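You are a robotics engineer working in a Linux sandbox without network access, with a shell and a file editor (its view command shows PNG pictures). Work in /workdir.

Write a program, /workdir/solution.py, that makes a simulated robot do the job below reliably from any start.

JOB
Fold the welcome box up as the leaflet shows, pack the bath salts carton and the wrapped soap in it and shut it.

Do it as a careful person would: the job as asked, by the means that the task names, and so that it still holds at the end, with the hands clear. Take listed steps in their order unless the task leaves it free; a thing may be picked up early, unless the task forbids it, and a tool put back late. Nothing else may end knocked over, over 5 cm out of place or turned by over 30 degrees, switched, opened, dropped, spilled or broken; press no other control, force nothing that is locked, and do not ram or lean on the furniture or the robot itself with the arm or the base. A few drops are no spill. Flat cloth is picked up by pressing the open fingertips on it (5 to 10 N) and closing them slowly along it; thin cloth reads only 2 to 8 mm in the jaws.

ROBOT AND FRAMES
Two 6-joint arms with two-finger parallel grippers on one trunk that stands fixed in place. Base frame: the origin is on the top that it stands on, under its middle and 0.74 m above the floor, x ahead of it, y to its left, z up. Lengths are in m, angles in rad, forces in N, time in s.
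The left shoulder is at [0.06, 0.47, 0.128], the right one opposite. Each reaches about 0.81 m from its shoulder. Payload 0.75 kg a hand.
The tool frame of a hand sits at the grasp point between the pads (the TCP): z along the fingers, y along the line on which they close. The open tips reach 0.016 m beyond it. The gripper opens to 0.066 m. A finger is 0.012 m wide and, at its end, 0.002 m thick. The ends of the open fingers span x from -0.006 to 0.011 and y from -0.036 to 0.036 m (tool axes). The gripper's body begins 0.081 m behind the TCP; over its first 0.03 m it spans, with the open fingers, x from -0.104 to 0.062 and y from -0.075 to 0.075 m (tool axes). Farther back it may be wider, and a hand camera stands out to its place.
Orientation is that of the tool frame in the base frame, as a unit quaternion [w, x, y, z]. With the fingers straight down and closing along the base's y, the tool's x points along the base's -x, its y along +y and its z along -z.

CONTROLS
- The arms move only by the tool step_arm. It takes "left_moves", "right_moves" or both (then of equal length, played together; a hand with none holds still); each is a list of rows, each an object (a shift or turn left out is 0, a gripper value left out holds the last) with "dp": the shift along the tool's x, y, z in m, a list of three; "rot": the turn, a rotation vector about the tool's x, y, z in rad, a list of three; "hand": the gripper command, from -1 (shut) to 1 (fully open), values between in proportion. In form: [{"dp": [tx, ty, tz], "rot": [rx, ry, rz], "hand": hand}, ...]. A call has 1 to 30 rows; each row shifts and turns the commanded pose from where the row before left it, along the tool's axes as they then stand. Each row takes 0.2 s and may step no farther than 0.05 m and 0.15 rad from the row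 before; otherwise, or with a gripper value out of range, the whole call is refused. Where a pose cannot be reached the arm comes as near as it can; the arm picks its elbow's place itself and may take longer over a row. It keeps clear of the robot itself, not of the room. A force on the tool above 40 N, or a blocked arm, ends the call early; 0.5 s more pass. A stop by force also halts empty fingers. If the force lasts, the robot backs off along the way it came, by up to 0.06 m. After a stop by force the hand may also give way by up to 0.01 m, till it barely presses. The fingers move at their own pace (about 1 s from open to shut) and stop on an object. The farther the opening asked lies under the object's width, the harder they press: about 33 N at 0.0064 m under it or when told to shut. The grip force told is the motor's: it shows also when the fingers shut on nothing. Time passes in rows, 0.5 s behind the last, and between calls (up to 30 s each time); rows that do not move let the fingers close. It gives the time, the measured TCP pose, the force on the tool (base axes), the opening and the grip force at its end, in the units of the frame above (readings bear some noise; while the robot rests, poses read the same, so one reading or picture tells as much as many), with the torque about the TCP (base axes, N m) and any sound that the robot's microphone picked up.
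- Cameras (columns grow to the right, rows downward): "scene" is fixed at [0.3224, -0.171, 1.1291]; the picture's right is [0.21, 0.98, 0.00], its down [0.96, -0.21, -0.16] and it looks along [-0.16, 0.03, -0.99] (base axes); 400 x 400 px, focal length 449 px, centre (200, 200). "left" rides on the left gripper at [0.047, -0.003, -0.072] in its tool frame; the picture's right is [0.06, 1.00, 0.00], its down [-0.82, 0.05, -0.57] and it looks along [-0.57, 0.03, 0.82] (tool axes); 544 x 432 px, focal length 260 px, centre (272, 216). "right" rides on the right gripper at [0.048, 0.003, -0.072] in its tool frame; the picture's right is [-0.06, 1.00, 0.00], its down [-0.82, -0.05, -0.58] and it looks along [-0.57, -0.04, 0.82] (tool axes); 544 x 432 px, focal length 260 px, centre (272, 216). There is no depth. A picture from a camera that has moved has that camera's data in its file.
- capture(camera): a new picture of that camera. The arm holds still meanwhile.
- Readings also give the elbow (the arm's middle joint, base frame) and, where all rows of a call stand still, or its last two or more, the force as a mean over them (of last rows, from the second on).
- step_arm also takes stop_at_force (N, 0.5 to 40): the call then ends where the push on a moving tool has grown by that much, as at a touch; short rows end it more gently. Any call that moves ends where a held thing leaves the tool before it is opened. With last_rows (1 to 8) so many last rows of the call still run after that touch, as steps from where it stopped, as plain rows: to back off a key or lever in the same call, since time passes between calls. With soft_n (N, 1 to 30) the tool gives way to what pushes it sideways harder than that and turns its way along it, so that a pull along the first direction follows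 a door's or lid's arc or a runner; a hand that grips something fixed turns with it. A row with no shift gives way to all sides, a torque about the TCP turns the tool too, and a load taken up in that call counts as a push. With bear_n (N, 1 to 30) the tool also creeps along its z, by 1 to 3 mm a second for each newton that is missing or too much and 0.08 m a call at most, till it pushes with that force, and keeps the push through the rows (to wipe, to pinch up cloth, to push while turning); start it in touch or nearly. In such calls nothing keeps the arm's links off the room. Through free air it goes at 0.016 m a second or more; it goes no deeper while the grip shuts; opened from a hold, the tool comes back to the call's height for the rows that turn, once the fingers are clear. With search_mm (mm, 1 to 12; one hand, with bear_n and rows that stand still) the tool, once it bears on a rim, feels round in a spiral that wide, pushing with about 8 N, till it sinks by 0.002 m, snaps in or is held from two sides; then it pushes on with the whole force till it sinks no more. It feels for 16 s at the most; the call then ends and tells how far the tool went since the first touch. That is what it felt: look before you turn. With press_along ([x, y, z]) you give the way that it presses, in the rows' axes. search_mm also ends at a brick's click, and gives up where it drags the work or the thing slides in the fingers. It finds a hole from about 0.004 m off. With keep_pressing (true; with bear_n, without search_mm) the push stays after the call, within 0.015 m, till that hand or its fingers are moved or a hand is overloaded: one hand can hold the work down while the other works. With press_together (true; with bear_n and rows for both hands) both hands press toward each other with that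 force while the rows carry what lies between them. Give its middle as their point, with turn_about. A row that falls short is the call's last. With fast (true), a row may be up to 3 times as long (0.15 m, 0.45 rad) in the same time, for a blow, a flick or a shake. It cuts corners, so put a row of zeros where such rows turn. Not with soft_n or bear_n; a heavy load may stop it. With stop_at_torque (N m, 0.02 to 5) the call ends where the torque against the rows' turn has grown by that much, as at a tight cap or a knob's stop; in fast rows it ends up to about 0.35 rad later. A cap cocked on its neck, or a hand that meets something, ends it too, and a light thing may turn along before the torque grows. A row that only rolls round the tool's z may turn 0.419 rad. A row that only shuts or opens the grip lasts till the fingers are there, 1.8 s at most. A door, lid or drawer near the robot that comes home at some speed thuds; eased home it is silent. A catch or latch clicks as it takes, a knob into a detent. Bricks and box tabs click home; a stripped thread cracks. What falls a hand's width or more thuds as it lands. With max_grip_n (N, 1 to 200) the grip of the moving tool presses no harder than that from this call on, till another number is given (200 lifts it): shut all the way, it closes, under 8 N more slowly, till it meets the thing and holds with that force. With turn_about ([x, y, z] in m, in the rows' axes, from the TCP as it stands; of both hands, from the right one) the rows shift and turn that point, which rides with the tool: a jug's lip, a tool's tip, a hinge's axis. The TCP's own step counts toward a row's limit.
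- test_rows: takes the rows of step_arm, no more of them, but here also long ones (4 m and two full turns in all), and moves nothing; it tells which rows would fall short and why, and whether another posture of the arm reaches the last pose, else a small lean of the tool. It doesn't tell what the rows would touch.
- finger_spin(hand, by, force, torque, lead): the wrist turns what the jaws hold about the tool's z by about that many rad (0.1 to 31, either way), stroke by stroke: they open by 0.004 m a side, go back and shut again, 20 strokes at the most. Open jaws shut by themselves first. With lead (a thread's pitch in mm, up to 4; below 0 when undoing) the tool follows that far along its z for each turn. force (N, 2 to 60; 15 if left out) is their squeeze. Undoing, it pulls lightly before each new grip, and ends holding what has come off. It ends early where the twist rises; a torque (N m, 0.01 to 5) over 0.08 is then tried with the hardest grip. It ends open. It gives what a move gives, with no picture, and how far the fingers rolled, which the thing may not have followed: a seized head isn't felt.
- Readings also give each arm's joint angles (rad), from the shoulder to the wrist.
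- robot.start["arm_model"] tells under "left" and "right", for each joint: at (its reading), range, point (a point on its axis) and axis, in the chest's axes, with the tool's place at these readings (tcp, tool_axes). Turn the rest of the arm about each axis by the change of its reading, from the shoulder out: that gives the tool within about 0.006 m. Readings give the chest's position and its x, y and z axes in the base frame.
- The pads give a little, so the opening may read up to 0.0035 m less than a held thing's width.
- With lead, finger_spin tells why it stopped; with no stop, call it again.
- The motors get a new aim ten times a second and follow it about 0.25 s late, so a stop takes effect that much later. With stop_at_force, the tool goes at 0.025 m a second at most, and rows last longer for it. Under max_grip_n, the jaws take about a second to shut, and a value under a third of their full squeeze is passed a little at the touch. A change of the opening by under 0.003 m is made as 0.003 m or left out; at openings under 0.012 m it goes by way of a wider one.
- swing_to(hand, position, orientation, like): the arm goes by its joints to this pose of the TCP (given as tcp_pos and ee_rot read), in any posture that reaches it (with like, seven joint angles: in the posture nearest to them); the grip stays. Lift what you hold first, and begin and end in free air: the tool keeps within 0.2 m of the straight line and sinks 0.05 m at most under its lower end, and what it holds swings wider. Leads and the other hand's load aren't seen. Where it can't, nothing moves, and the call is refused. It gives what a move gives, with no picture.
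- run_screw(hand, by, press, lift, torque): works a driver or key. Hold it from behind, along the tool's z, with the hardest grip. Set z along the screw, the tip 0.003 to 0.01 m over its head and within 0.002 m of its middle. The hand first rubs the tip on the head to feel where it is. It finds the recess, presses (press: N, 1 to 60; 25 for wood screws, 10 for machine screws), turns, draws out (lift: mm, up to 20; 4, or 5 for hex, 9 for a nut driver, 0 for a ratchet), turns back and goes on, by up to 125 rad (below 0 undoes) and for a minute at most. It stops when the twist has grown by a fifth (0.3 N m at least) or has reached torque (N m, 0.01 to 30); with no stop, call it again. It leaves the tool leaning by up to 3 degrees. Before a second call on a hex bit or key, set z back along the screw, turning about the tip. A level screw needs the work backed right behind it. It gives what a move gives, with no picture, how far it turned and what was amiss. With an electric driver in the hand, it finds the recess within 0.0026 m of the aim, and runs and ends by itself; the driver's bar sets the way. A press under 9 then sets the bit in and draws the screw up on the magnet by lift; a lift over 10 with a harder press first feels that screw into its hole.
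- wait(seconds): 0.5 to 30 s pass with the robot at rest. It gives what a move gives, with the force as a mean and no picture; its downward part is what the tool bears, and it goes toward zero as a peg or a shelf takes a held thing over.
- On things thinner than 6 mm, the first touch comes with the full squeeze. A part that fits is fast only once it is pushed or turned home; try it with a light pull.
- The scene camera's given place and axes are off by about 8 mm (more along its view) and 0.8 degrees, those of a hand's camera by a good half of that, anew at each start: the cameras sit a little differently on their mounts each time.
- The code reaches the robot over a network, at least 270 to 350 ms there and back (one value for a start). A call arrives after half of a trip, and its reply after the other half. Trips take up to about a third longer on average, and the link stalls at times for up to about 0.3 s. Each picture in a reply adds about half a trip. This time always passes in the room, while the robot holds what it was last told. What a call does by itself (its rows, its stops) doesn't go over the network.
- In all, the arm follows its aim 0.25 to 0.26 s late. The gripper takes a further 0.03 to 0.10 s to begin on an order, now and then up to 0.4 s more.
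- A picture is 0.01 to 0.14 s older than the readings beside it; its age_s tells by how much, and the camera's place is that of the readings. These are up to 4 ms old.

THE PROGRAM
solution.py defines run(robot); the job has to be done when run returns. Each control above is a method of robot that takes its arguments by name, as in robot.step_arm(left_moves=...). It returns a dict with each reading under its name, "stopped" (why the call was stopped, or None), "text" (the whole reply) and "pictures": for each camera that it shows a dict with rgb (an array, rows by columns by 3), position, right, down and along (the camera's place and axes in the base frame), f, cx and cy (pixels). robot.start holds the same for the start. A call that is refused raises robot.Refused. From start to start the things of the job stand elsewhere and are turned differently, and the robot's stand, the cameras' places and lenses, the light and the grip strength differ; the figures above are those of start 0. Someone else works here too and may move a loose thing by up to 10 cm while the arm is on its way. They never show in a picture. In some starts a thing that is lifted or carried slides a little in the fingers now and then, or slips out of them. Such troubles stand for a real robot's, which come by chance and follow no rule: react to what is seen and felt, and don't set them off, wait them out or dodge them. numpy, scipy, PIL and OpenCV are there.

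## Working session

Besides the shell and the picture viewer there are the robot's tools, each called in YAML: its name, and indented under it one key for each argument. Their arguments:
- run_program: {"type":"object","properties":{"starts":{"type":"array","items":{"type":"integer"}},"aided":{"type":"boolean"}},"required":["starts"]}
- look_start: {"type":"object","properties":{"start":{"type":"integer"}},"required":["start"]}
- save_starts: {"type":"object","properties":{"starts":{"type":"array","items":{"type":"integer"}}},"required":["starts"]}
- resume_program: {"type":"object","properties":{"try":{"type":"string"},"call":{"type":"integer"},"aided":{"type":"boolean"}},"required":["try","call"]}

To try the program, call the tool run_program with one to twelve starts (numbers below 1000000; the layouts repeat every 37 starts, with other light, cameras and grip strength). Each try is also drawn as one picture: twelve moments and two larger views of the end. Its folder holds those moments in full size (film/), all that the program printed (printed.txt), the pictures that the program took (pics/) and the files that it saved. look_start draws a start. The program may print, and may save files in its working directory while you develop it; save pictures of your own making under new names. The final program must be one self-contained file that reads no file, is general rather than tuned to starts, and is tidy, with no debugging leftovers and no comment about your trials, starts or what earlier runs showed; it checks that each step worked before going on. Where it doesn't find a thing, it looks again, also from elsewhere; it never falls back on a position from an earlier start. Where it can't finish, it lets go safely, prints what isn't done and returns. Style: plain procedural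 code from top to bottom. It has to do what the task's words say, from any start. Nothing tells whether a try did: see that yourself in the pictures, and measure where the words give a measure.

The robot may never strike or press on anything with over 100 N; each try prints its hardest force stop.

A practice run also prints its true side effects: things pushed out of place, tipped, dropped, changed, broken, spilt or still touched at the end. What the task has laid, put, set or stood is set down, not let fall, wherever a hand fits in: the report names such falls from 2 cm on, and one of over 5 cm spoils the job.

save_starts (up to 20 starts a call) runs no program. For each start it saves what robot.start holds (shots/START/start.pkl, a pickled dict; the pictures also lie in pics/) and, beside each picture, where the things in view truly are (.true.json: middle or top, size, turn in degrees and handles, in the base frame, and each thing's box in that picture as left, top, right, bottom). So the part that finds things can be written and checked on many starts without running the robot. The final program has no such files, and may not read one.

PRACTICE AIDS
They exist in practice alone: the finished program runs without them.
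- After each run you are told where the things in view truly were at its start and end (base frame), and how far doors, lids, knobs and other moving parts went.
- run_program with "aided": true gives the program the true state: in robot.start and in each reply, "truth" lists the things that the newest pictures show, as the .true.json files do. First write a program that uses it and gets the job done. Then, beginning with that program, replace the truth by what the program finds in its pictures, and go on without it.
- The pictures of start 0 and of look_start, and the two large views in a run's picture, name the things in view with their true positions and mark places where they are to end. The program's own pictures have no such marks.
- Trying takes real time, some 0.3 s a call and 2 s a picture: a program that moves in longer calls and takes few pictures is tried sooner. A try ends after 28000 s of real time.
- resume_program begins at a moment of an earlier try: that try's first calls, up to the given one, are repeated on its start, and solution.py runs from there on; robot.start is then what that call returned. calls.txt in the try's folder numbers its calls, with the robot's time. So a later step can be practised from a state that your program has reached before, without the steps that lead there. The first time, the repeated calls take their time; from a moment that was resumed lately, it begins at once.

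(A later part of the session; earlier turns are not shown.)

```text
start 283: the program ran to its end; ended at 1500 s after 898 calls; force stops 0; side effects: none; picture: runs/088_start283/film.png
truly, at the start (base frame, m): welcome box middle [0.15, -0.158, 0.001], turned -89.0 degrees; bath salts carton middle [0.289, 0.102, 0.009], turned -157.0 degrees; welcome box inside top [0.154, -0.158, 0.002], turned -89.0 degrees; wrapped soap middle [0.342, 0.009, 0.009], turned -14.0 degrees; welcome box left lid wing middle [0.317, -0.055, 0.001], turned to 0.0 degrees (shut 90.0, open 0.0); welcome box left back ear middle [0.23, -0.048, 0.001], turned to 0.0 degrees (shut 90.0, open 0.0); welcome box lid middle [0.318, -0.153, 0.001], turned to 0.0 degrees (shut 90.0, open 0.0); welcome box tuck flap middle [0.398, -0.151, 0.001], turned to -0.0 degrees (shut 90.0, open 0.0); leaflet middle [0.52, -0.183, 0.133], turned -91.0 degrees; welcome box left inner wall middle [0.146, 0.018, 0.001], turned to -0.0 degrees (shut 90.0, open 0.0); welcome box left wall top middle [0.147, -0.012, 0.001], turned to -0.0 degrees (shut 90.0, open 0.0); welcome box back wall middle [0.235, -0.156, 0.001], turned to -0.0 degrees (shut 90.0, open 0.0); welcome box left outer wall middle [0.147, -0.043, 0.001], turned to -0.0 degrees (shut 90.0, open 0.0); welcome box right lid wing middle [0.322, -0.252, 0.001], turned to 0.0 degrees (shut 90.0, open 0.0); guest shampoo miniature middle [0.44, 0.25, 0.028], turned 171.0 degrees; welcome box right back ear middle [0.236, -0.264, 0.001], turned to 0.0 degrees (shut 90.0, open 0.0)
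truly, at the end (base frame, m): welcome box middle [0.184, 0.002, 0.001], turned -89.0 degrees; welcome box left wall top middle [0.183, 0.085, 0.058], turned to 89.7 degrees (shut 90.0, open 0.0); welcome box right wall top middle [0.185, -0.082, 0.058], turned to 88.9 degrees (shut 90.0, open 0.0); welcome box left outer wall middle [0.183, 0.088, 0.03], turned to 89.5 degrees (shut 90.0, open 0.0); welcome box left lid wing middle [0.182, 0.076, 0.035], turned to 98.4 degrees (shut 90.0, open 0.0); welcome box left inner wall middle [0.183, 0.083, 0.03], turned to 90.2 degrees (shut 90.0, open 0.0); welcome box right outer wall middle [0.185, -0.084, 0.03], turned to 89.5 degrees (shut 90.0, open 0.0); welcome box right lid wing middle [0.184, -0.073, 0.035], turned to 98.0 degrees (shut 90.0, open 0.0); welcome box right inner wall middle [0.185, -0.079, 0.03], turned to 90.4 degrees (shut 90.0, open 0.0); guest shampoo miniature middle [0.44, 0.25, 0.028], turned 171.0 degrees; welcome box lid middle [0.184, 0.002, 0.056], turned to 91.0 degrees (shut 90.0, open 0.0); leaflet middle [0.52, -0.183, 0.133], turned -91.0 degrees; welcome box back wall middle [0.239, 0.002, 0.03], turned to 91.1 degrees (shut 90.0, open 0.0); welcome box front wall middle [0.128, 0.001, 0.029], turned to 89.3 degrees (shut 90.0, open 0.0)
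truly, parts that move: welcome box left lid wing turns from 90 (shut) to 0 (open) degrees: 0 at the start, -5.5 to 170.7 on the way, 98.4 at the end; welcome box left back ear turns from 90 (shut) to 0 (open) degrees: 0 at the start, -0.1 to 145 on the way, 89.5 at the end; welcome box lid turns from 90 (shut) to 0 (open) degrees: 0 at the start, -25.9 to 91.1 on the way, 91 at the end; welcome box tuck flap turns from 90 (shut) to 0 (open) degrees: -0 at the start, -3 to 121.2 on the way, 88.5 at the end; welcome box left inner wall turns from 90 (shut) to 0 (open) degrees: -0 at the start, -0 to 97.2 on the way, 90.2 at the end; welcome box left wall top turns from 90 (shut) to 0 (open) degrees: -0 at the start, -0 to 103.7 on the way, 89.7 at the end; welcome box back wall turns from 90 (shut) to 0 (open) degrees: -0 at the start, -0.1 to 140.6 on the way, 91.1 at the end; welcome box left outer wall turns from 90 (shut) to 0 (open) degrees: -0 at the start, -1 to 90.4 on the way, 89.5 at the end
side wall+: no room for the right hand
The box is folded, packed and shut.

start 284: the program ran to its end; ended at 1333 s after 795 calls; force stops 0; side effects: none; picture: runs/088_start284/film.png
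truly, at the start (base frame, m): welcome box middle [0.061, -0.196, 0.001], turned -59.0 degrees; bath salts carton middle [0.186, 0.095, 0.009], turned -31.0 degrees; welcome box inside top [0.064, -0.194, 0.002], turned -59.0 degrees; wrapped soap middle [0.238, 0.257, 0.009], turned 120.0 degrees; welcome box tuck flap middle [0.273, -0.067, 0.001], turned to -0.0 degrees (shut 90.0, open 0.0); welcome box left lid wing middle [0.154, -0.023, 0.001], turned to 0.0 degrees (shut 90.0, open 0.0); welcome box lid middle [0.204, -0.109, 0.001], turned to -0.0 degrees (shut 90.0, open 0.0); leaflet middle [0.497, -0.119, 0.133], turned -90.0 degrees; welcome box right lid wing middle [0.257, -0.192, 0.001], turned to 0.0 degrees (shut 90.0, open 0.0); welcome box back wall middle [0.133, -0.152, 0.001], turned to -0.0 degrees (shut 90.0, open 0.0); welcome box left back ear middle [0.075, -0.061, 0.001], turned to 0.0 degrees (shut 90.0, open 0.0); welcome box right back ear middle [0.188, -0.245, 0.001], turned to 0.0 degrees (shut 90.0, open 0.0); guest shampoo miniature middle [0.44, 0.25, 0.028], turned 171.0 degrees; welcome box left outer wall middle [0.001, -0.098, 0.001], turned to -0.0 degrees (shut 90.0, open 0.0); welcome box right inner wall middle [0.152, -0.346, 0.001], turned to 0.0 degrees (shut 90.0, open 0.0); welcome box right wall top middle [0.136, -0.32, 0.001], turned to 0.0 degrees (shut 90.0, open 0.0)
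truly, at the end (base frame, m): welcome box right wall top middle [0.171, -0.089, 0.058], turned to 88.2 degrees (shut 90.0, open 0.0); welcome box left wall top middle [0.174, 0.079, 0.058], turned to 87.9 degrees (shut 90.0, open 0.0); welcome box right outer wall middle [0.171, -0.091, 0.03], turned to 89.5 degrees (shut 90.0, open 0.0); welcome box right lid wing middle [0.17, -0.079, 0.035], turned to 98.9 degrees (shut 90.0, open 0.0); welcome box right inner wall middle [0.171, -0.086, 0.03], turned to 91.4 degrees (shut 90.0, open 0.0); welcome box left outer wall middle [0.174, 0.081, 0.03], turned to 89.6 degrees (shut 90.0, open 0.0); welcome box left lid wing middle [0.172, 0.07, 0.035], turned to 97.9 degrees (shut 90.0, open 0.0); welcome box left inner wall middle [0.174, 0.076, 0.03], turned to 92.1 degrees (shut 90.0, open 0.0); welcome box lid middle [0.172, -0.005, 0.056], turned to 91.0 degrees (shut 90.0, open 0.0); guest shampoo miniature middle [0.44, 0.25, 0.028], turned 171.0 degrees; welcome box back wall middle [0.228, -0.006, 0.03], turned to 91.2 degrees (shut 90.0, open 0.0); leaflet middle [0.497, -0.119, 0.133], turned -90.0 degrees; welcome box front wall middle [0.116, -0.004, 0.029], turned to 89.2 degrees (shut 90.0, open 0.0)
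truly, parts that move: welcome box tuck flap turns from 90 (shut) to 0 (open) degrees: -0 at the start, -0 to 121.4 on the way, 88.6 at the end; welcome box left lid wing turns from 90 (shut) to 0 (open) degrees: 0 at the start, -4.1 to 172 on the way, 97.9 at the end; welcome box lid turns from 90 (shut) to 0 (open) degrees: -0 at the start, -29.3 to 91 on the way, 91 at the end; welcome box right lid wing turns from 90 (shut) to 0 (open) degrees: 0 at the start, -1 to 171.4 on the way, 98.9 at the end; welcome box back wall turns from 90 (shut) to 0 (open) degrees: -0 at the start, -0.5 to 141.2 on the way, 91.2 at the end; welcome box left back ear turns from 90 (shut) to 0 (open) degrees: 0 at the start, 0 to 146.2 on the way, 89.5 at the end; welcome box right back ear turns from 90 (shut) to 0 (open) degrees: 0 at the start, -0.4 to 151 on the way, 89.5 at the end; welcome box left outer wall turns from 90 (shut) to 0 (open) degrees: -0 at the start, -0 to 90.5 on the way, 89.6 at the end
The box is folded, packed and shut.

start 285: the program ran to its end; ended at 1375 s after 855 calls; force stops 0; side effects: none; picture: runs/088_start285/film.png
truly, at the start (base frame, m): welcome box middle [0.122, -0.146, 0.001], turned -85.0 degrees; bath salts carton middle [0.159, 0.235, 0.009], turned -149.0 degrees; welcome box inside top [0.126, -0.146, 0.002], turned -85.0 degrees; wrapped soap middle [0.29, 0.116, 0.009], turned 153.0 degrees; guest shampoo miniature middle [0.44, 0.25, 0.028], turned 171.0 degrees; welcome box left lid wing middle [0.282, -0.032, 0.001], turned to 0.0 degrees (shut 90.0, open 0.0); welcome box left back ear middle [0.194, -0.031, 0.001], turned to 0.0 degrees (shut 90.0, open 0.0); welcome box right lid wing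 middle [0.3, -0.229, 0.001], turned to 0.0 degrees (shut 90.0, open 0.0); welcome box lid middle [0.289, -0.131, 0.001], turned to -0.0 degrees (shut 90.0, open 0.0); welcome box tuck flap middle [0.369, -0.124, 0.001], turned to -0.0 degrees (shut 90.0, open 0.0); welcome box back wall middle [0.206, -0.139, 0.001], turned to -0.0 degrees (shut 90.0, open 0.0); welcome box right back ear middle [0.214, -0.246, 0.001], turned to 0.0 degrees (shut 90.0, open 0.0); leaflet middle [0.536, -0.145, 0.133], turned -89.0 degrees; welcome box left inner wall middle [0.106, 0.029, 0.001], turned to 0.0 degrees (shut 90.0, open 0.0); welcome box left wall top middle [0.108, -0.002, 0.001], turned to 0.0 degrees (shut 90.0, open 0.0); welcome box left outer wall middle [0.111, -0.032, 0.001], turned to -0.0 degrees (shut 90.0, open 0.0)
truly, at the end (base frame, m): welcome box right wall top middle [0.186, -0.09, 0.058], turned to 87.8 degrees (shut 90.0, open 0.0); welcome box left wall top middle [0.205, 0.076, 0.058], turned to 89.6 degrees (shut 90.0, open 0.0); welcome box right outer wall middle [0.186, -0.092, 0.03], turned to 89.5 degrees (shut 90.0, open 0.0); welcome box right lid wing middle [0.186, -0.081, 0.035], turned to 96.4 degrees (shut 90.0, open 0.0); welcome box right inner wall middle [0.186, -0.087, 0.03], turned to 91.7 degrees (shut 90.0, open 0.0); welcome box left outer wall middle [0.205, 0.079, 0.03], turned to 89.6 degrees (shut 90.0, open 0.0); welcome box left lid wing middle [0.203, 0.068, 0.035], turned to 96.1 degrees (shut 90.0, open 0.0); welcome box left inner wall middle [0.205, 0.074, 0.03], turned to 90.3 degrees (shut 90.0, open 0.0); welcome box lid middle [0.195, -0.007, 0.056], turned to 90.4 degrees (shut 90.0, open 0.0); guest shampoo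 miniature middle [0.44, 0.25, 0.028], turned 171.0 degrees; welcome box back wall middle [0.251, -0.013, 0.03], turned to 91.3 degrees (shut 90.0, open 0.0); welcome box tuck flap middle [0.142, -0.001, 0.029], turned to 89.1 degrees (shut 90.0, open 0.0); welcome box front wall middle [0.14, 0.0, 0.029], turned to 89.1 degrees (shut 90.0, open 0.0); leaflet middle [0.536, -0.145, 0.133], turned -89.0 degrees
truly, parts that move: welcome box left lid wing turns from 90 (shut) to 0 (open) degrees: 0 at the start, -0.9 to 168.9 on the way, 96.1 at the end; welcome box left back ear turns from 90 (shut) to 0 (open) degrees: 0 at the start, -1 to 147 on the way, 89.5 at the end; welcome box right lid wing turns from 90 (shut) to 0 (open) degrees: 0 at the start, 0 to 168.3 on the way, 96.4 at the end; welcome box lid turns from 90 (shut) to 0 (open) degrees: -0 at the start, -25.4 to 90.4 on the way, 90.4 at the end; welcome box tuck flap turns from 90 (shut) to 0 (open) degrees: -0 at the start, -3.4 to 120.6 on the way, 89.1 at the end; welcome box back wall turns from 90 (shut) to 0 (open) degrees: -0 at the start, -0.1 to 140.5 on the way, 91.3 at the end; welcome box right back ear turns from 90 (shut) to 0 (open) degrees: 0 at the start, -0.4 to 145.4 on the way, 89.5 at the end; welcome box left inner wall turns from 90 (shut) to 0 (open) degrees: 0 at the start, -0.1 to 95.8 on the way, 90.3 at the end
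The box is folded, packed and shut.

start 286: the program ran to its end; ended at 1438 s after 850 calls; force stops 0; side effects: none; picture: runs/088_start286/film.png
truly, at the start (base frame, m): welcome box middle [0.11, -0.206, 0.001], turned -58.0 degrees; bath salts carton middle [0.281, 0.049, 0.009], turned 129.0 degrees; welcome box inside top [0.113, -0.204, 0.002], turned -58.0 degrees; wrapped soap middle [0.447, 0.073, 0.009], turned -167.0 degrees; welcome box right inner wall middle [0.202, -0.356, 0.001], turned to 0.0 degrees (shut 90.0, open 0.0); welcome box right wall top middle [0.186, -0.33, 0.001], turned to 0.0 degrees (shut 90.0, open 0.0); welcome box right back ear middle [0.237, -0.255, 0.001], turned to 0.0 degrees (shut 90.0, open 0.0); welcome box right outer wall middle [0.17, -0.303, 0.001], turned to -0.0 degrees (shut 90.0, open 0.0); leaflet middle [0.5, -0.236, 0.133], turned -101.0 degrees; welcome box right lid wing middle [0.306, -0.201, 0.001], turned to 0.0 degrees (shut 90.0, open 0.0); guest shampoo miniature middle [0.44, 0.25, 0.028], turned 171.0 degrees; welcome box right front ear middle [0.096, -0.341, 0.001], turned to -0.0 degrees (shut 90.0, open 0.0); welcome box back wall middle [0.182, -0.162, 0.001], turned to -0.0 degrees (shut 90.0, open 0.0); welcome box lid middle [0.253, -0.118, 0.001], turned to -0.0 degrees (shut 90.0, open 0.0); welcome box front wall middle [0.038, -0.25, 0.001], turned to 0.0 degrees (shut 90.0, open 0.0); welcome box tuck flap middle [0.321, -0.076, 0.001], turned to -0.0 degrees (shut 90.0, open 0.0)
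truly, at the end (base frame, m): welcome box right wall top middle [0.19, -0.085, 0.058], turned to 88.5 degrees (shut 90.0, open 0.0); welcome box left wall top middle [0.183, 0.083, 0.058], turned to 88.9 degrees (shut 90.0, open 0.0); welcome box right outer wall middle [0.191, -0.087, 0.03], turned to 89.5 degrees (shut 90.0, open 0.0); welcome box left outer wall middle [0.183, 0.085, 0.03], turned to 89.5 degrees (shut 90.0, open 0.0); welcome box right lid wing middle [0.189, -0.076, 0.035], turned to 97.5 degrees (shut 90.0, open 0.0); welcome box right inner wall middle [0.19, -0.082, 0.03], turned to 91.0 degrees (shut 90.0, open 0.0); welcome box left lid wing middle [0.183, 0.073, 0.035], turned to 99.3 degrees (shut 90.0, open 0.0); welcome box left inner wall middle [0.184, 0.08, 0.03], turned to 90.9 degrees (shut 90.0, open 0.0); leaflet middle [0.5, -0.236, 0.133], turned -101.0 degrees; guest shampoo miniature middle [0.44, 0.25, 0.028], turned 171.0 degrees; welcome box lid middle [0.187, -0.001, 0.056], turned to 90.9 degrees (shut 90.0, open 0.0); welcome box back wall middle [0.242, 0.001, 0.03], turned to 91.3 degrees (shut 90.0, open 0.0); welcome box front wall middle [0.131, -0.003, 0.029], turned to 89.2 degrees (shut 90.0, open 0.0)
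truly, parts that move: welcome box right inner wall turns from 90 (shut) to 0 (open) degrees: 0 at the start, -7.7 to 104.8 on the way, 91 at the end; welcome box right wall top turns from 90 (shut) to 0 (open) degrees: 0 at the start, -8.4 to 101.1 on the way, 88.5 at the end; welcome box right back ear turns from 90 (shut) to 0 (open) degrees: 0 at the start, -0.3 to 153.1 on the way, 89.5 at the end; welcome box right outer wall turns from 90 (shut) to 0 (open) degrees: -0 at the start, -19.1 to 90.5 on the way, 89.5 at the end; welcome box right lid wing turns from 90 (shut) to 0 (open) degrees: 0 at the start, 0 to 169.5 on the way, 97.5 at the end; welcome box right front ear turns from 90 (shut) to 0 (open) degrees: -0 at the start, -38.6 to 144.6 on the way, 89.5 at the end; welcome box back wall turns from 90 (shut) to 0 (open) degrees: -0 at the start, -0.4 to 140.5 on the way, 91.3 at the end; welcome box lid turns from 90 (shut) to 0 (open) degrees: -0 at the start, -25.3 to 90.9 on the way, 90.9 at the end
side wall+: no room for the right hand
The box is folded, packed and shut.

start 287: the program ran to its end; ended at 1346 s after 829 calls; force stops 0; side effects: none; picture: runs/088_start287/film.png
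truly, at the start (base frame, m): welcome box middle [0.055, -0.215, 0.001], turned -95.0 degrees; bath salts carton middle [0.08, 0.141, 0.009], turned 36.0 degrees; welcome box inside top [0.059, -0.216, 0.002], turned -95.0 degrees; wrapped soap middle [0.377, 0.107, 0.009], turned 79.0 degrees; leaflet middle [0.445, -0.273, 0.133], turned -105.0 degrees; guest shampoo miniature middle [0.44, 0.25, 0.028], turned 171.0 degrees; welcome box right lid wing middle [0.216, -0.328, 0.001], turned to 0.0 degrees (shut 90.0, open 0.0); welcome box tuck flap middle [0.302, -0.236, 0.001], turned to -0.0 degrees (shut 90.0, open 0.0); welcome box lid middle [0.222, -0.229, 0.001], turned to -0.0 degrees (shut 90.0, open 0.0); welcome box right back ear middle [0.128, -0.33, 0.001], turned to 0.0 degrees (shut 90.0, open 0.0); welcome box back wall middle [0.139, -0.222, 0.001], turned to -0.0 degrees (shut 90.0, open 0.0); welcome box left lid wing middle [0.232, -0.131, 0.001], turned to 0.0 degrees (shut 90.0, open 0.0); welcome box right inner wall middle [0.04, -0.39, 0.001], turned to 0.0 degrees (shut 90.0, open 0.0); welcome box right wall top middle [0.043, -0.36, 0.001], turned to 0.0 degrees (shut 90.0, open 0.0); welcome box right outer wall middle [0.045, -0.329, 0.001], turned to -0.0 degrees (shut 90.0, open 0.0)
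truly, at the end (base frame, m): leaflet middle [0.445, -0.273, 0.133], turned -105.0 degrees; welcome box right wall top middle [0.187, -0.089, 0.058], turned to 88.7 degrees (shut 90.0, open 0.0); welcome box left wall top middle [0.196, 0.078, 0.058], turned to 88.0 degrees (shut 90.0, open 0.0); welcome box right outer wall middle [0.187, -0.091, 0.03], turned to 89.5 degrees (shut 90.0, open 0.0); welcome box left outer wall middle [0.196, 0.081, 0.03], turned to 89.6 degrees (shut 90.0, open 0.0); welcome box right lid wing middle [0.187, -0.08, 0.035], turned to 98.6 degrees (shut 90.0, open 0.0); welcome box right inner wall middle [0.187, -0.086, 0.03], turned to 90.9 degrees (shut 90.0, open 0.0); welcome box left lid wing middle [0.195, 0.069, 0.035], turned to 97.5 degrees (shut 90.0, open 0.0); welcome box left inner wall middle [0.196, 0.076, 0.03], turned to 92.0 degrees (shut 90.0, open 0.0); guest shampoo miniature middle [0.44, 0.25, 0.028], turned 171.0 degrees; welcome box lid middle [0.192, -0.005, 0.056], turned to 91.1 degrees (shut 90.0, open 0.0); welcome box back wall middle [0.247, -0.008, 0.03], turned to 91.1 degrees (shut 90.0, open 0.0); welcome box front wall middle [0.135, -0.002, 0.029], turned to 89.3 degrees (shut 90.0, open 0.0)
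truly, parts that move: welcome box right lid wing turns from 90 (shut) to 0 (open) degrees: 0 at the start, -0.5 to 170.5 on the way, 98.6 at the end; welcome box tuck flap turns from 90 (shut) to 0 (open) degrees: -0 at the start, -2.7 to 120.7 on the way, 88.5 at the end; welcome box lid turns from 90 (shut) to 0 (open) degrees: -0 at the start, -28.2 to 91.1 on the way, 91.1 at the end; welcome box right back ear turns from 90 (shut) to 0 (open) degrees: 0 at the start, -0.7 to 149.5 on the way, 89.5 at the end; welcome box back wall turns from 90 (shut) to 0 (open) degrees: -0 at the start, -0.1 to 141.3 on the way, 91.1 at the end; welcome box left lid wing turns from 90 (shut) to 0 (open) degrees: 0 at the start, -4.6 to 169.5 on the way, 97.5 at the end; welcome box right inner wall turns from 90 (shut) to 0 (open) degrees: 0 at the start, -7.6 to 97 on the way, 90.9 at the end; welcome box right wall top turns from 90 (shut) to 0 (open) degrees: 0 at the start, -8.3 to 101.9 on the way, 88.7 at the end
The box is folded, packed and shut.

start 288: the program ran to its end; ended at 1387 s after 846 calls; force stops 0; side effects: none; picture: runs/088_start288/film.png
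truly, at the start (base frame, m): welcome box middle [0.082, -0.168, 0.001], turned -108.0 degrees; bath salts carton middle [0.104, 0.143, 0.009], turned 11.0 degrees; welcome box inside top [0.086, -0.169, 0.002], turned -108.0 degrees; wrapped soap middle [0.238, 0.229, 0.009], turned 171.0 degrees; leaflet middle [0.463, -0.064, 0.133], turned -84.0 degrees; guest shampoo miniature middle [0.44, 0.25, 0.028], turned 171.0 degrees; welcome box tuck flap middle [0.318, -0.245, 0.001], turned to -0.0 degrees (shut 90.0, open 0.0); welcome box lid middle [0.241, -0.22, 0.001], turned to -0.0 degrees (shut 90.0, open 0.0); welcome box left lid wing middle [0.274, -0.127, 0.001], turned to 0.0 degrees (shut 90.0, open 0.0); welcome box left back ear middle [0.194, -0.091, 0.001], turned to 0.0 degrees (shut 90.0, open 0.0); welcome box left inner wall middle [0.136, -0.001, 0.001], turned to 0.0 degrees (shut 90.0, open 0.0); welcome box right lid wing middle [0.213, -0.315, 0.001], turned to 0.0 degrees (shut 90.0, open 0.0); welcome box left wall top middle [0.127, -0.03, 0.001], turned to 0.0 degrees (shut 90.0, open 0.0); welcome box back wall middle [0.162, -0.194, 0.001], turned to -0.0 degrees (shut 90.0, open 0.0); welcome box left outer wall middle [0.117, -0.059, 0.001], turned to -0.0 degrees (shut 90.0, open 0.0); welcome box right back ear middle [0.127, -0.297, 0.001], turned to 0.0 degrees (shut 90.0, open 0.0)
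truly, at the end (base frame, m): welcome box right wall top middle [0.178, -0.091, 0.058], turned to 88.6 degrees (shut 90.0, open 0.0); welcome box left wall top middle [0.188, 0.076, 0.058], turned to 89.5 degrees (shut 90.0, open 0.0); welcome box right outer wall middle [0.178, -0.093, 0.03], turned to 89.5 degrees (shut 90.0, open 0.0); welcome box right lid wing middle [0.178, -0.081, 0.035], turned to 97.9 degrees (shut 90.0, open 0.0); welcome box right inner wall middle [0.178, -0.088, 0.03], turned to 90.9 degrees (shut 90.0, open 0.0); welcome box left outer wall middle [0.189, 0.079, 0.03], turned to 89.6 degrees (shut 90.0, open 0.0); welcome box left lid wing middle [0.187, 0.068, 0.035], turned to 97.5 degrees (shut 90.0, open 0.0); welcome box left inner wall middle [0.188, 0.074, 0.03], turned to 90.5 degrees (shut 90.0, open 0.0); welcome box lid middle [0.183, -0.007, 0.056], turned to 90.9 degrees (shut 90.0, open 0.0); guest shampoo miniature middle [0.44, 0.25, 0.028], turned 171.0 degrees; welcome box back wall middle [0.239, -0.011, 0.03], turned to 91.2 degrees (shut 90.0, open 0.0); leaflet middle [0.463, -0.064, 0.133], turned -84.0 degrees; welcome box front wall middle [0.127, -0.004, 0.029], turned to 89.2 degrees (shut 90.0, open 0.0)
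truly, parts that move: welcome box tuck flap turns from 90 (shut) to 0 (open) degrees: -0 at the start, -0.3 to 120.6 on the way, 88.6 at the end; welcome box lid turns from 90 (shut) to 0 (open) degrees: -0 at the start, -27.4 to 91 on the way, 90.9 at the end; welcome box left lid wing turns from 90 (shut) to 0 (open) degrees: 0 at the start, -5.5 to 172 on the way, 97.5 at the end; welcome box left back ear turns from 90 (shut) to 0 (open) degrees: 0 at the start, -1.5 to 145.9 on the way, 89.5 at the end; welcome box left inner wall turns from 90 (shut) to 0 (open) degrees: 0 at the start, -0.1 to 96.4 on the way, 90.5 at the end; welcome box right lid wing turns from 90 (shut) to 0 (open) degrees: 0 at the start, 0 to 171 on the way, 97.9 at the end; welcome box left wall top turns from 90 (shut) to 0 (open) degrees: 0 at the start, -0.1 to 103.4 on the way, 89.5 at the end; welcome box back wall turns from 90 (shut) to 0 (open) degrees: -0 at the start, -0.1 to 141 on the way, 91.2 at the end
bath salts carton packed: the left hand missed the bath salts carton
The box is folded, packed and shut.

start 289: the program ran to its end; ended at 1343 s after 816 calls; force stops 0; side effects: none; picture: runs/088_start289/film.png
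truly, at the start (base frame, m): welcome box middle [0.027, -0.164, 0.001], turned -124.0 degrees; bath salts carton middle [0.12, 0.197, 0.009], turned 160.0 degrees; welcome box inside top [0.03, -0.166, 0.002], turned -124.0 degrees; wrapped soap middle [0.314, 0.083, 0.009], turned -20.0 degrees; leaflet middle [0.428, -0.211, 0.133], turned -85.0 degrees; welcome box left inner wall middle [0.125, -0.018, 0.001], turned to 0.0 degrees (shut 90.0, open 0.0); welcome box left back ear middle [0.156, -0.121, 0.001], turned to 0.0 degrees (shut 90.0, open 0.0); welcome box left lid wing middle [0.223, -0.177, 0.001], turned to 0.0 degrees (shut 90.0, open 0.0); welcome box left wall top middle [0.108, -0.044, 0.001], turned to 0.0 degrees (shut 90.0, open 0.0); welcome box left outer wall middle [0.091, -0.069, 0.001], turned to -0.0 degrees (shut 90.0, open 0.0); welcome box tuck flap middle [0.232, -0.303, 0.001], turned to -0.0 degrees (shut 90.0, open 0.0); welcome box left front ear middle [0.019, -0.028, 0.001], turned to -0.0 degrees (shut 90.0, open 0.0); welcome box lid middle [0.166, -0.258, 0.001], turned to -0.0 degrees (shut 90.0, open 0.0); welcome box back wall middle [0.097, -0.211, 0.001], turned to -0.0 degrees (shut 90.0, open 0.0); welcome box right lid wing middle [0.112, -0.341, 0.001], turned to 0.0 degrees (shut 90.0, open 0.0); guest shampoo miniature middle [0.39, 0.3, 0.028], turned 171.0 degrees
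truly, at the end (base frame, m): leaflet middle [0.428, -0.211, 0.133], turned -85.0 degrees; welcome box right wall top middle [0.179, -0.09, 0.058], turned to 88.6 degrees (shut 90.0, open 0.0); welcome box left wall top middle [0.192, 0.077, 0.058], turned to 89.2 degrees (shut 90.0, open 0.0); guest shampoo miniature middle [0.39, 0.3, 0.028], turned 171.0 degrees; welcome box right outer wall middle [0.179, -0.092, 0.03], turned to 89.5 degrees (shut 90.0, open 0.0); welcome box right lid wing middle [0.179, -0.081, 0.035], turned to 97.9 degrees (shut 90.0, open 0.0); welcome box right inner wall middle [0.179, -0.087, 0.03], turned to 91.0 degrees (shut 90.0, open 0.0); welcome box left outer wall middle [0.192, 0.079, 0.03], turned to 89.6 degrees (shut 90.0, open 0.0); welcome box left lid wing middle [0.19, 0.068, 0.035], turned to 98.5 degrees (shut 90.0, open 0.0); welcome box left inner wall middle [0.192, 0.075, 0.03], turned to 90.7 degrees (shut 90.0, open 0.0); welcome box lid middle [0.185, -0.006, 0.056], turned to 90.9 degrees (shut 90.0, open 0.0); welcome box back wall middle [0.241, -0.01, 0.03], turned to 91.2 degrees (shut 90.0, open 0.0); welcome box front wall middle [0.129, -0.002, 0.029], turned to 89.2 degrees (shut 90.0, open 0.0)
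truly, parts that move: welcome box left inner wall turns from 90 (shut) to 0 (open) degrees: 0 at the start, -0.2 to 95.6 on the way, 90.7 at the end; welcome box left back ear turns from 90 (shut) to 0 (open) degrees: 0 at the start, -0.7 to 146.1 on the way, 89.5 at the end; welcome box left lid wing turns from 90 (shut) to 0 (open) degrees: 0 at the start, -5.2 to 170.5 on the way, 98.5 at the end; welcome box left wall top turns from 90 (shut) to 0 (open) degrees: 0 at the start, -0.1 to 103 on the way, 89.2 at the end; welcome box left outer wall turns from 90 (shut) to 0 (open) degrees: -0 at the start, -0.3 to 90.5 on the way, 89.6 at the end; welcome box tuck flap turns from 90 (shut) to 0 (open) degrees: -0 at the start, -7.1 to 120.6 on the way, 88.7 at the end; welcome box left front ear turns from 90 (shut) to 0 (open) degrees: -0 at the start, -38.7 to 144.4 on the way, 89.5 at the end; welcome box lid turns from 90 (shut) to 0 (open) degrees: -0 at the start, -27.2 to 90.9 on the way, 90.9 at the end
The box is folded, packed and shut.

start 292: the program ran to its end; ended at 1293 s after 825 calls; force stops 0; side effects: none; picture: runs/088_start292/film.png
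truly, at the start (base frame, m): welcome box middle [0.028, -0.167, 0.001], turned -113.0 degrees; bath salts carton middle [0.07, 0.153, 0.009], turned 2.0 degrees; welcome box inside top [0.031, -0.169, 0.002], turned -113.0 degrees; wrapped soap middle [0.371, 0.151, 0.009], turned -140.0 degrees; leaflet middle [0.5, -0.201, 0.133], turned -94.0 degrees; welcome box tuck flap middle [0.256, -0.263, 0.001], turned to -0.0 degrees (shut 90.0, open 0.0); welcome box lid middle [0.182, -0.232, 0.001], turned to -0.0 degrees (shut 90.0, open 0.0); welcome box left lid wing middle [0.222, -0.141, 0.001], turned to 0.0 degrees (shut 90.0, open 0.0); welcome box left back ear middle [0.146, -0.099, 0.001], turned to 0.0 degrees (shut 90.0, open 0.0); welcome box right lid wing middle [0.146, -0.324, 0.001], turned to 0.0 degrees (shut 90.0, open 0.0); welcome box left inner wall middle [0.096, -0.005, 0.001], turned to 0.0 degrees (shut 90.0, open 0.0); welcome box left wall top middle [0.084, -0.033, 0.001], turned to 0.0 degrees (shut 90.0, open 0.0); welcome box back wall middle [0.106, -0.2, 0.001], turned to -0.0 degrees (shut 90.0, open 0.0); welcome box left outer wall middle [0.072, -0.061, 0.001], turned to -0.0 degrees (shut 90.0, open 0.0); welcome box right back ear middle [0.062, -0.299, 0.001], turned to 0.0 degrees (shut 90.0, open 0.0); welcome box left front ear middle [-0.007, -0.035, 0.001], turned to -0.0 degrees (shut 90.0, open 0.0)
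truly, at the end (base frame, m): welcome box middle [0.18, -0.006, 0.001], turned -94.0 degrees; welcome box right wall top middle [0.174, -0.089, 0.058], turned to 90.7 degrees (shut 90.0, open 0.0); welcome box left wall top middle [0.186, 0.078, 0.058], turned to 88.8 degrees (shut 90.0, open 0.0); welcome box right outer wall middle [0.174, -0.091, 0.03], turned to 89.5 degrees (shut 90.0, open 0.0); welcome box right lid wing middle [0.174, -0.08, 0.035], turned to 97.8 degrees (shut 90.0, open 0.0); welcome box right inner wall middle [0.174, -0.086, 0.03], turned to 88.6 degrees (shut 90.0, open 0.0); welcome box left outer wall middle [0.186, 0.08, 0.03], turned to 89.6 degrees (shut 90.0, open 0.0); welcome box left lid wing middle [0.184, 0.069, 0.035], turned to 97.0 degrees (shut 90.0, open 0.0); welcome box left inner wall middle [0.186, 0.075, 0.03], turned to 91.2 degrees (shut 90.0, open 0.0); leaflet middle [0.5, -0.201, 0.133], turned -94.0 degrees; welcome box lid middle [0.18, -0.006, 0.056], turned to 90.9 degrees (shut 90.0, open 0.0); guest shampoo miniature middle [0.44, 0.25, 0.028], turned 171.0 degrees; welcome box back wall middle [0.235, -0.009, 0.03], turned to 91.2 degrees (shut 90.0, open 0.0); welcome box front wall middle [0.124, -0.002, 0.029], turned to 89.2 degrees (shut 90.0, open 0.0)
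truly, parts that move: welcome box tuck flap turns from 90 (shut) to 0 (open) degrees: -0 at the start, -1.6 to 121.4 on the way, 88.6 at the end; welcome box lid turns from 90 (shut) to 0 (open) degrees: -0 at the start, -25 to 91 on the way, 90.9 at the end; welcome box left lid wing turns from 90 (shut) to 0 (open) degrees: 0 at the start, -3.7 to 169.3 on the way, 97 at the end; welcome box left back ear turns from 90 (shut) to 0 (open) degrees: 0 at the start, -1.6 to 148.6 on the way, 89.5 at the end; welcome box right lid wing turns from 90 (shut) to 0 (open) degrees: 0 at the start, 0 to 172 on the way, 97.8 at the end; welcome box left inner wall turns from 90 (shut) to 0 (open) degrees: 0 at the start, 0 to 106.5 on the way, 91.2 at the end; welcome box left wall top turns from 90 (shut) to 0 (open) degrees: 0 at the start, 0 to 103.1 on the way, 88.8 at the end; welcome box back wall turns from 90 (shut) to 0 (open) degrees: -0 at the start, -0.7 to 141 on the way, 91.2 at the end
front wall up: the left hand missed the wrapped soap
The box is folded, packed and shut.

start 293: the program ran to its end; ended at 1174 s after 704 calls; force stops 0; side effects: none; picture: runs/088_start293/film.png
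truly, at the start (base frame, m): welcome box middle [0.155, 0.092, 0.001], turned 76.0 degrees; bath salts carton middle [0.158, -0.266, 0.009], turned 177.0 degrees; welcome box inside top [0.152, 0.093, 0.002], turned 76.0 degrees; wrapped soap middle [0.044, -0.201, 0.009], turned -11.0 degrees; welcome box front wall middle [0.237, 0.072, 0.001], turned to 0.0 degrees (shut 90.0, open 0.0); welcome box right front ear middle [0.262, 0.177, 0.001], turned to -0.0 degrees (shut 90.0, open 0.0); welcome box left front ear middle [0.21, -0.033, 0.001], turned to -0.0 degrees (shut 90.0, open 0.0); welcome box right outer wall middle [0.182, 0.203, 0.001], turned to -0.0 degrees (shut 90.0, open 0.0); welcome box right wall top middle [0.19, 0.233, 0.001], turned to -0.0 degrees (shut 90.0, open 0.0); welcome box left outer wall middle [0.128, -0.019, 0.001], turned to -0.0 degrees (shut 90.0, open 0.0); welcome box right inner wall middle [0.197, 0.262, 0.001], turned to -0.0 degrees (shut 90.0, open 0.0); welcome box left wall top middle [0.121, -0.049, 0.001], turned to -0.0 degrees (shut 90.0, open 0.0); welcome box left inner wall middle [0.114, -0.079, 0.001], turned to -0.0 degrees (shut 90.0, open 0.0); welcome box back wall middle [0.073, 0.112, 0.001], turned to -0.0 degrees (shut 90.0, open 0.0); welcome box right back ear middle [0.1, 0.216, 0.001], turned to -0.0 degrees (shut 90.0, open 0.0); welcome box left back ear middle [0.049, 0.006, 0.001], turned to 0.0 degrees (shut 90.0, open 0.0)
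truly, at the end (base frame, m): welcome box right wall top middle [0.263, 0.087, 0.058], turned to 88.2 degrees (shut 90.0, open 0.0); welcome box left wall top middle [0.268, -0.081, 0.058], turned to 89.3 degrees (shut 90.0, open 0.0); welcome box right outer wall middle [0.263, 0.089, 0.03], turned to 89.6 degrees (shut 90.0, open 0.0); welcome box right lid wing middle [0.265, 0.077, 0.035], turned to 98.2 degrees (shut 90.0, open 0.0); welcome box right inner wall middle [0.263, 0.084, 0.03], turned to 91.8 degrees (shut 90.0, open 0.0); welcome box left outer wall middle [0.268, -0.083, 0.03], turned to 89.5 degrees (shut 90.0, open 0.0); welcome box left lid wing middle [0.268, -0.071, 0.035], turned to 99.2 degrees (shut 90.0, open 0.0); welcome box left inner wall middle [0.268, -0.078, 0.03], turned to 90.1 degrees (shut 90.0, open 0.0); welcome box lid middle [0.266, 0.003, 0.056], turned to 90.9 degrees (shut 90.0, open 0.0); welcome box back wall middle [0.21, 0.002, 0.03], turned to 91.2 degrees (shut 90.0, open 0.0); welcome box front wall middle [0.322, 0.005, 0.029], turned to 89.2 degrees (shut 90.0, open 0.0); welcome box tuck flap middle [0.32, 0.004, 0.028], turned to 88.6 degrees (shut 90.0, open 0.0)
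truly, parts that move: welcome box front wall turns from 90 (shut) to 0 (open) degrees: 0 at the start, -27.4 to 152.2 on the way, 89.2 at the end; welcome box right front ear turns from 90 (shut) to 0 (open) degrees: -0 at the start, -27.1 to 146.4 on the way, 89.5 at the end; welcome box left front ear turns from 90 (shut) to 0 (open) degrees: -0 at the start, -27.2 to 146.4 on the way, 89.5 at the end; welcome box right outer wall turns from 90 (shut) to 0 (open) degrees: -0 at the start, -2.1 to 90.4 on the way, 89.6 at the end; welcome box right wall top turns from 90 (shut) to 0 (open) degrees: -0 at the start, -0.2 to 100.8 on the way, 88.2 at the end; welcome box left outer wall turns from 90 (shut) to 0 (open) degrees: -0 at the start, -0.1 to 90.5 on the way, 89.5 at the end; welcome box right inner wall turns from 90 (shut) to 0 (open) degrees: -0 at the start, -0.2 to 105.6 on the way, 91.8 at the end; welcome box left wall top turns from 90 (shut) to 0 (open) degrees: -0 at the start, -0 to 101 on the way, 89.3 at the end
The box is folded, packed and shut.
```

```bash
cd /workdir; ls -la; ls runs | tail -15; ls runs/088_start263; md5sum solution.py; wc -l solution.py
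```

```text
total 2124
drwxr-xr-x  10 agent agent    4096 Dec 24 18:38 .
drwxr-xr-x  22 root  root     4096 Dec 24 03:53 ..
-rw-r--r--   1 agent agent 1689699 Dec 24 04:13 cal1.pkl
-rw-r--r--   1 agent agent    1137 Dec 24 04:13 cal1.py
-rw-r--r--   1 agent agent   34678 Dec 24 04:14 cal2.pkl
-rw-r--r--   1 agent agent    2658 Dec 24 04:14 cal2.py
-rw-r--r--   1 agent agent    1635 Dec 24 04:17 cal3.py
-rw-r--r--   1 agent agent    1487 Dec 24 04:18 cal4.py
-rw-r--r--   1 agent agent    1602 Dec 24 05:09 cal5.py
-rw-r--r--   1 agent agent     612 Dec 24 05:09 cal6.py
-rw-r--r--   1 agent agent     927 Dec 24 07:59 d1.py
-rw-r--r--   1 agent agent    1455 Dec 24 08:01 d2.py
-rw-r--r--   1 agent agent     440 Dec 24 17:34 d3.py
-rw-r--r--   1 agent agent     407 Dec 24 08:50 d4.py
-rw-r--r--   1 agent agent     463 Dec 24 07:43 data.py
-rwxr-xr-x   1 agent agent     139 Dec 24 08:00 dr.sh
-rw-r--r--   1 agent agent    5136 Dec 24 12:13 dry.py
-rw-r--r--   1 agent agent     653 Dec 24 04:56 dump.py
-rw-r--r--   1 agent agent    5586 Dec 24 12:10 e1.py
-rw-r--r--   1 agent agent    3110 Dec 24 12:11 e2.py
-rw-r--r--   1 agent agent     641 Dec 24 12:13 e3.py
-rw-r--r--   1 agent agent     409 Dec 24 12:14 e4.py
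-rw-r--r--   1 agent agent     407 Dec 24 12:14 e5.py
-rw-r--r--   1 agent agent     414 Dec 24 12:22 e6.py
-rw-r--r--   1 agent agent     244 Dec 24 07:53 ed.py
-rw-r--r--   1 agent agent     879 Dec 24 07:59 edges.pkl
drwxr-xr-x   2 agent agent    4096 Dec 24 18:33 exp
-rwxr-xr-x   1 agent agent     133 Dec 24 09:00 fin.sh
-rw-r--r--   1 agent agent     704 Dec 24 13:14 it.py
-rw-r--r--   1 agent agent     426 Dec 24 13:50 jq.py
-rw-r--r--   1 agent agent     630 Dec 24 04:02 kinfit.py
-rwxr-xr-x   1 agent agent     162 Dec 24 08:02 lg.sh
-rw-r--r--   1 agent agent     904 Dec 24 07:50 lib.py
-rwxr-xr-x   1 agent agent     138 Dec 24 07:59 mk.sh
-rwxr-xr-x   1 agent agent      58 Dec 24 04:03 mk0.sh
-rw-r--r--   1 agent agent     849 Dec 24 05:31 mos.py
-rw-r--r--   1 agent agent    1131 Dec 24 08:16 mv.py
-rw-r--r--   1 agent agent    1250 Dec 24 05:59 off.py
drwxr-xr-x  11 agent agent    4096 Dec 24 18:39 old
drwxr-xr-x   2 agent agent    4096 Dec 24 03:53 pics
-rw-r--r--   1 agent agent     874 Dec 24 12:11 pk.py
-rw-r--r--   1 agent agent    1278 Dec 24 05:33 reach1.py
-rw-r--r--   1 agent agent    1666 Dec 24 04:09 rect0.py
-rw-r--r--   1 agent agent    1256 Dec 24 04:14 rect1.py
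-rw-r--r--   1 agent agent     366 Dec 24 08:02 rs.py
-rw-r--r--   1 agent agent     594 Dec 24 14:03 rs2.py
drwxr-xr-x 204 agent agent    4096 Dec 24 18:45 runs
drwxr-xr-x  42 agent agent    4096 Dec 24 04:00 shots
-rw-r--r--   1 agent agent    1062 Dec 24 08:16 show.py
-rwxr-xr-x   1 agent agent     647 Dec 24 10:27 sm.sh
-rw-r--r--   1 agent agent   91083 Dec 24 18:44 solution.py
drwxr-xr-x   2 agent agent    4096 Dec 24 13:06 src
-rw-r--r--   1 agent agent     922 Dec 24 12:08 st1.py
-rw-r--r--   1 agent agent    1533 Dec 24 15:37 st2.py
-rw-r--r--   1 agent agent     905 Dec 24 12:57 st3.py
-rw-r--r--   1 agent agent    1141 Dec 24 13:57 st4.py
-rw-r--r--   1 agent agent    1276 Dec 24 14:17 st5.py
-rw-r--r--   1 agent agent    1043 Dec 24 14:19 st6.py
-rw-r--r--   1 agent agent     912 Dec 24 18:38 st7.py
drwxr-xr-x   3 agent agent    4096 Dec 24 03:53 start0
-rw-r--r--   1 agent agent     825 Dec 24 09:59 sw.py
-rw-r--r--   1 agent agent     944 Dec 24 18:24 sw2.py
-rw-r--r--   1 agent agent    1124 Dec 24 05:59 t1.py
-rw-r--r--   1 agent agent     560 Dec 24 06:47 t2.py
-rw-r--r--   1 agent agent     875 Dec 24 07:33 t3.py
-rw-r--r--   1 agent agent     814 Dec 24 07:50 t4.py
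-rw-r--r--   1 agent agent    1393 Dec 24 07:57 t5.py
-rw-r--r--   1 agent agent     852 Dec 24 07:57 t6.py
-rw-r--r--   1 agent agent     487 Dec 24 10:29 t_raise.py
-rw-r--r--   1 agent agent     833 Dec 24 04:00 tab.py
-rw-r--r--   1 agent agent     969 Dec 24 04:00 tab2.py
-rw-r--r--   1 agent agent     968 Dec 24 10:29 tb1.py
-rw-r--r--   1 agent agent    1324 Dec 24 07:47 tc1.py
-rw-r--r--   1 agent agent    1408 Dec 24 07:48 tc2.py
-rw-r--r--   1 agent agent     675 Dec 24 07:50 tc3.py
-rw-r--r--   1 agent agent     623 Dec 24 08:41 ti1.py
-rw-r--r--   1 agent agent     997 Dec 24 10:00 tl1.py
-rw-r--r--   1 agent agent    1118 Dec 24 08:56 ts1.py
-rw-r--r--   1 agent agent    2430 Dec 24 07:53 tt1.py
-rw-r--r--   1 agent agent     698 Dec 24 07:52 tt2.py
-rw-r--r--   1 agent agent    1284 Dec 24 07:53 tt3.py
-rw-r--r--   1 agent agent     848 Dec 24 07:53 tt4.py
-rw-r--r--   1 agent agent    1770 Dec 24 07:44 tv1.py
drwxr-xr-x   2 agent agent    4096 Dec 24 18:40 v
085_start262
086_start262
087_start262
088_start263
088_start281
088_start282
088_start283
088_start284
088_start285
088_start286
088_start287
088_start288
088_start289
088_start292
088_start293
calls.txt
film
film.png
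pics
printed.txt
solution.py
a9a53745d52a56eb091d3c213d8924f8  solution.py
2062 solution.py
```

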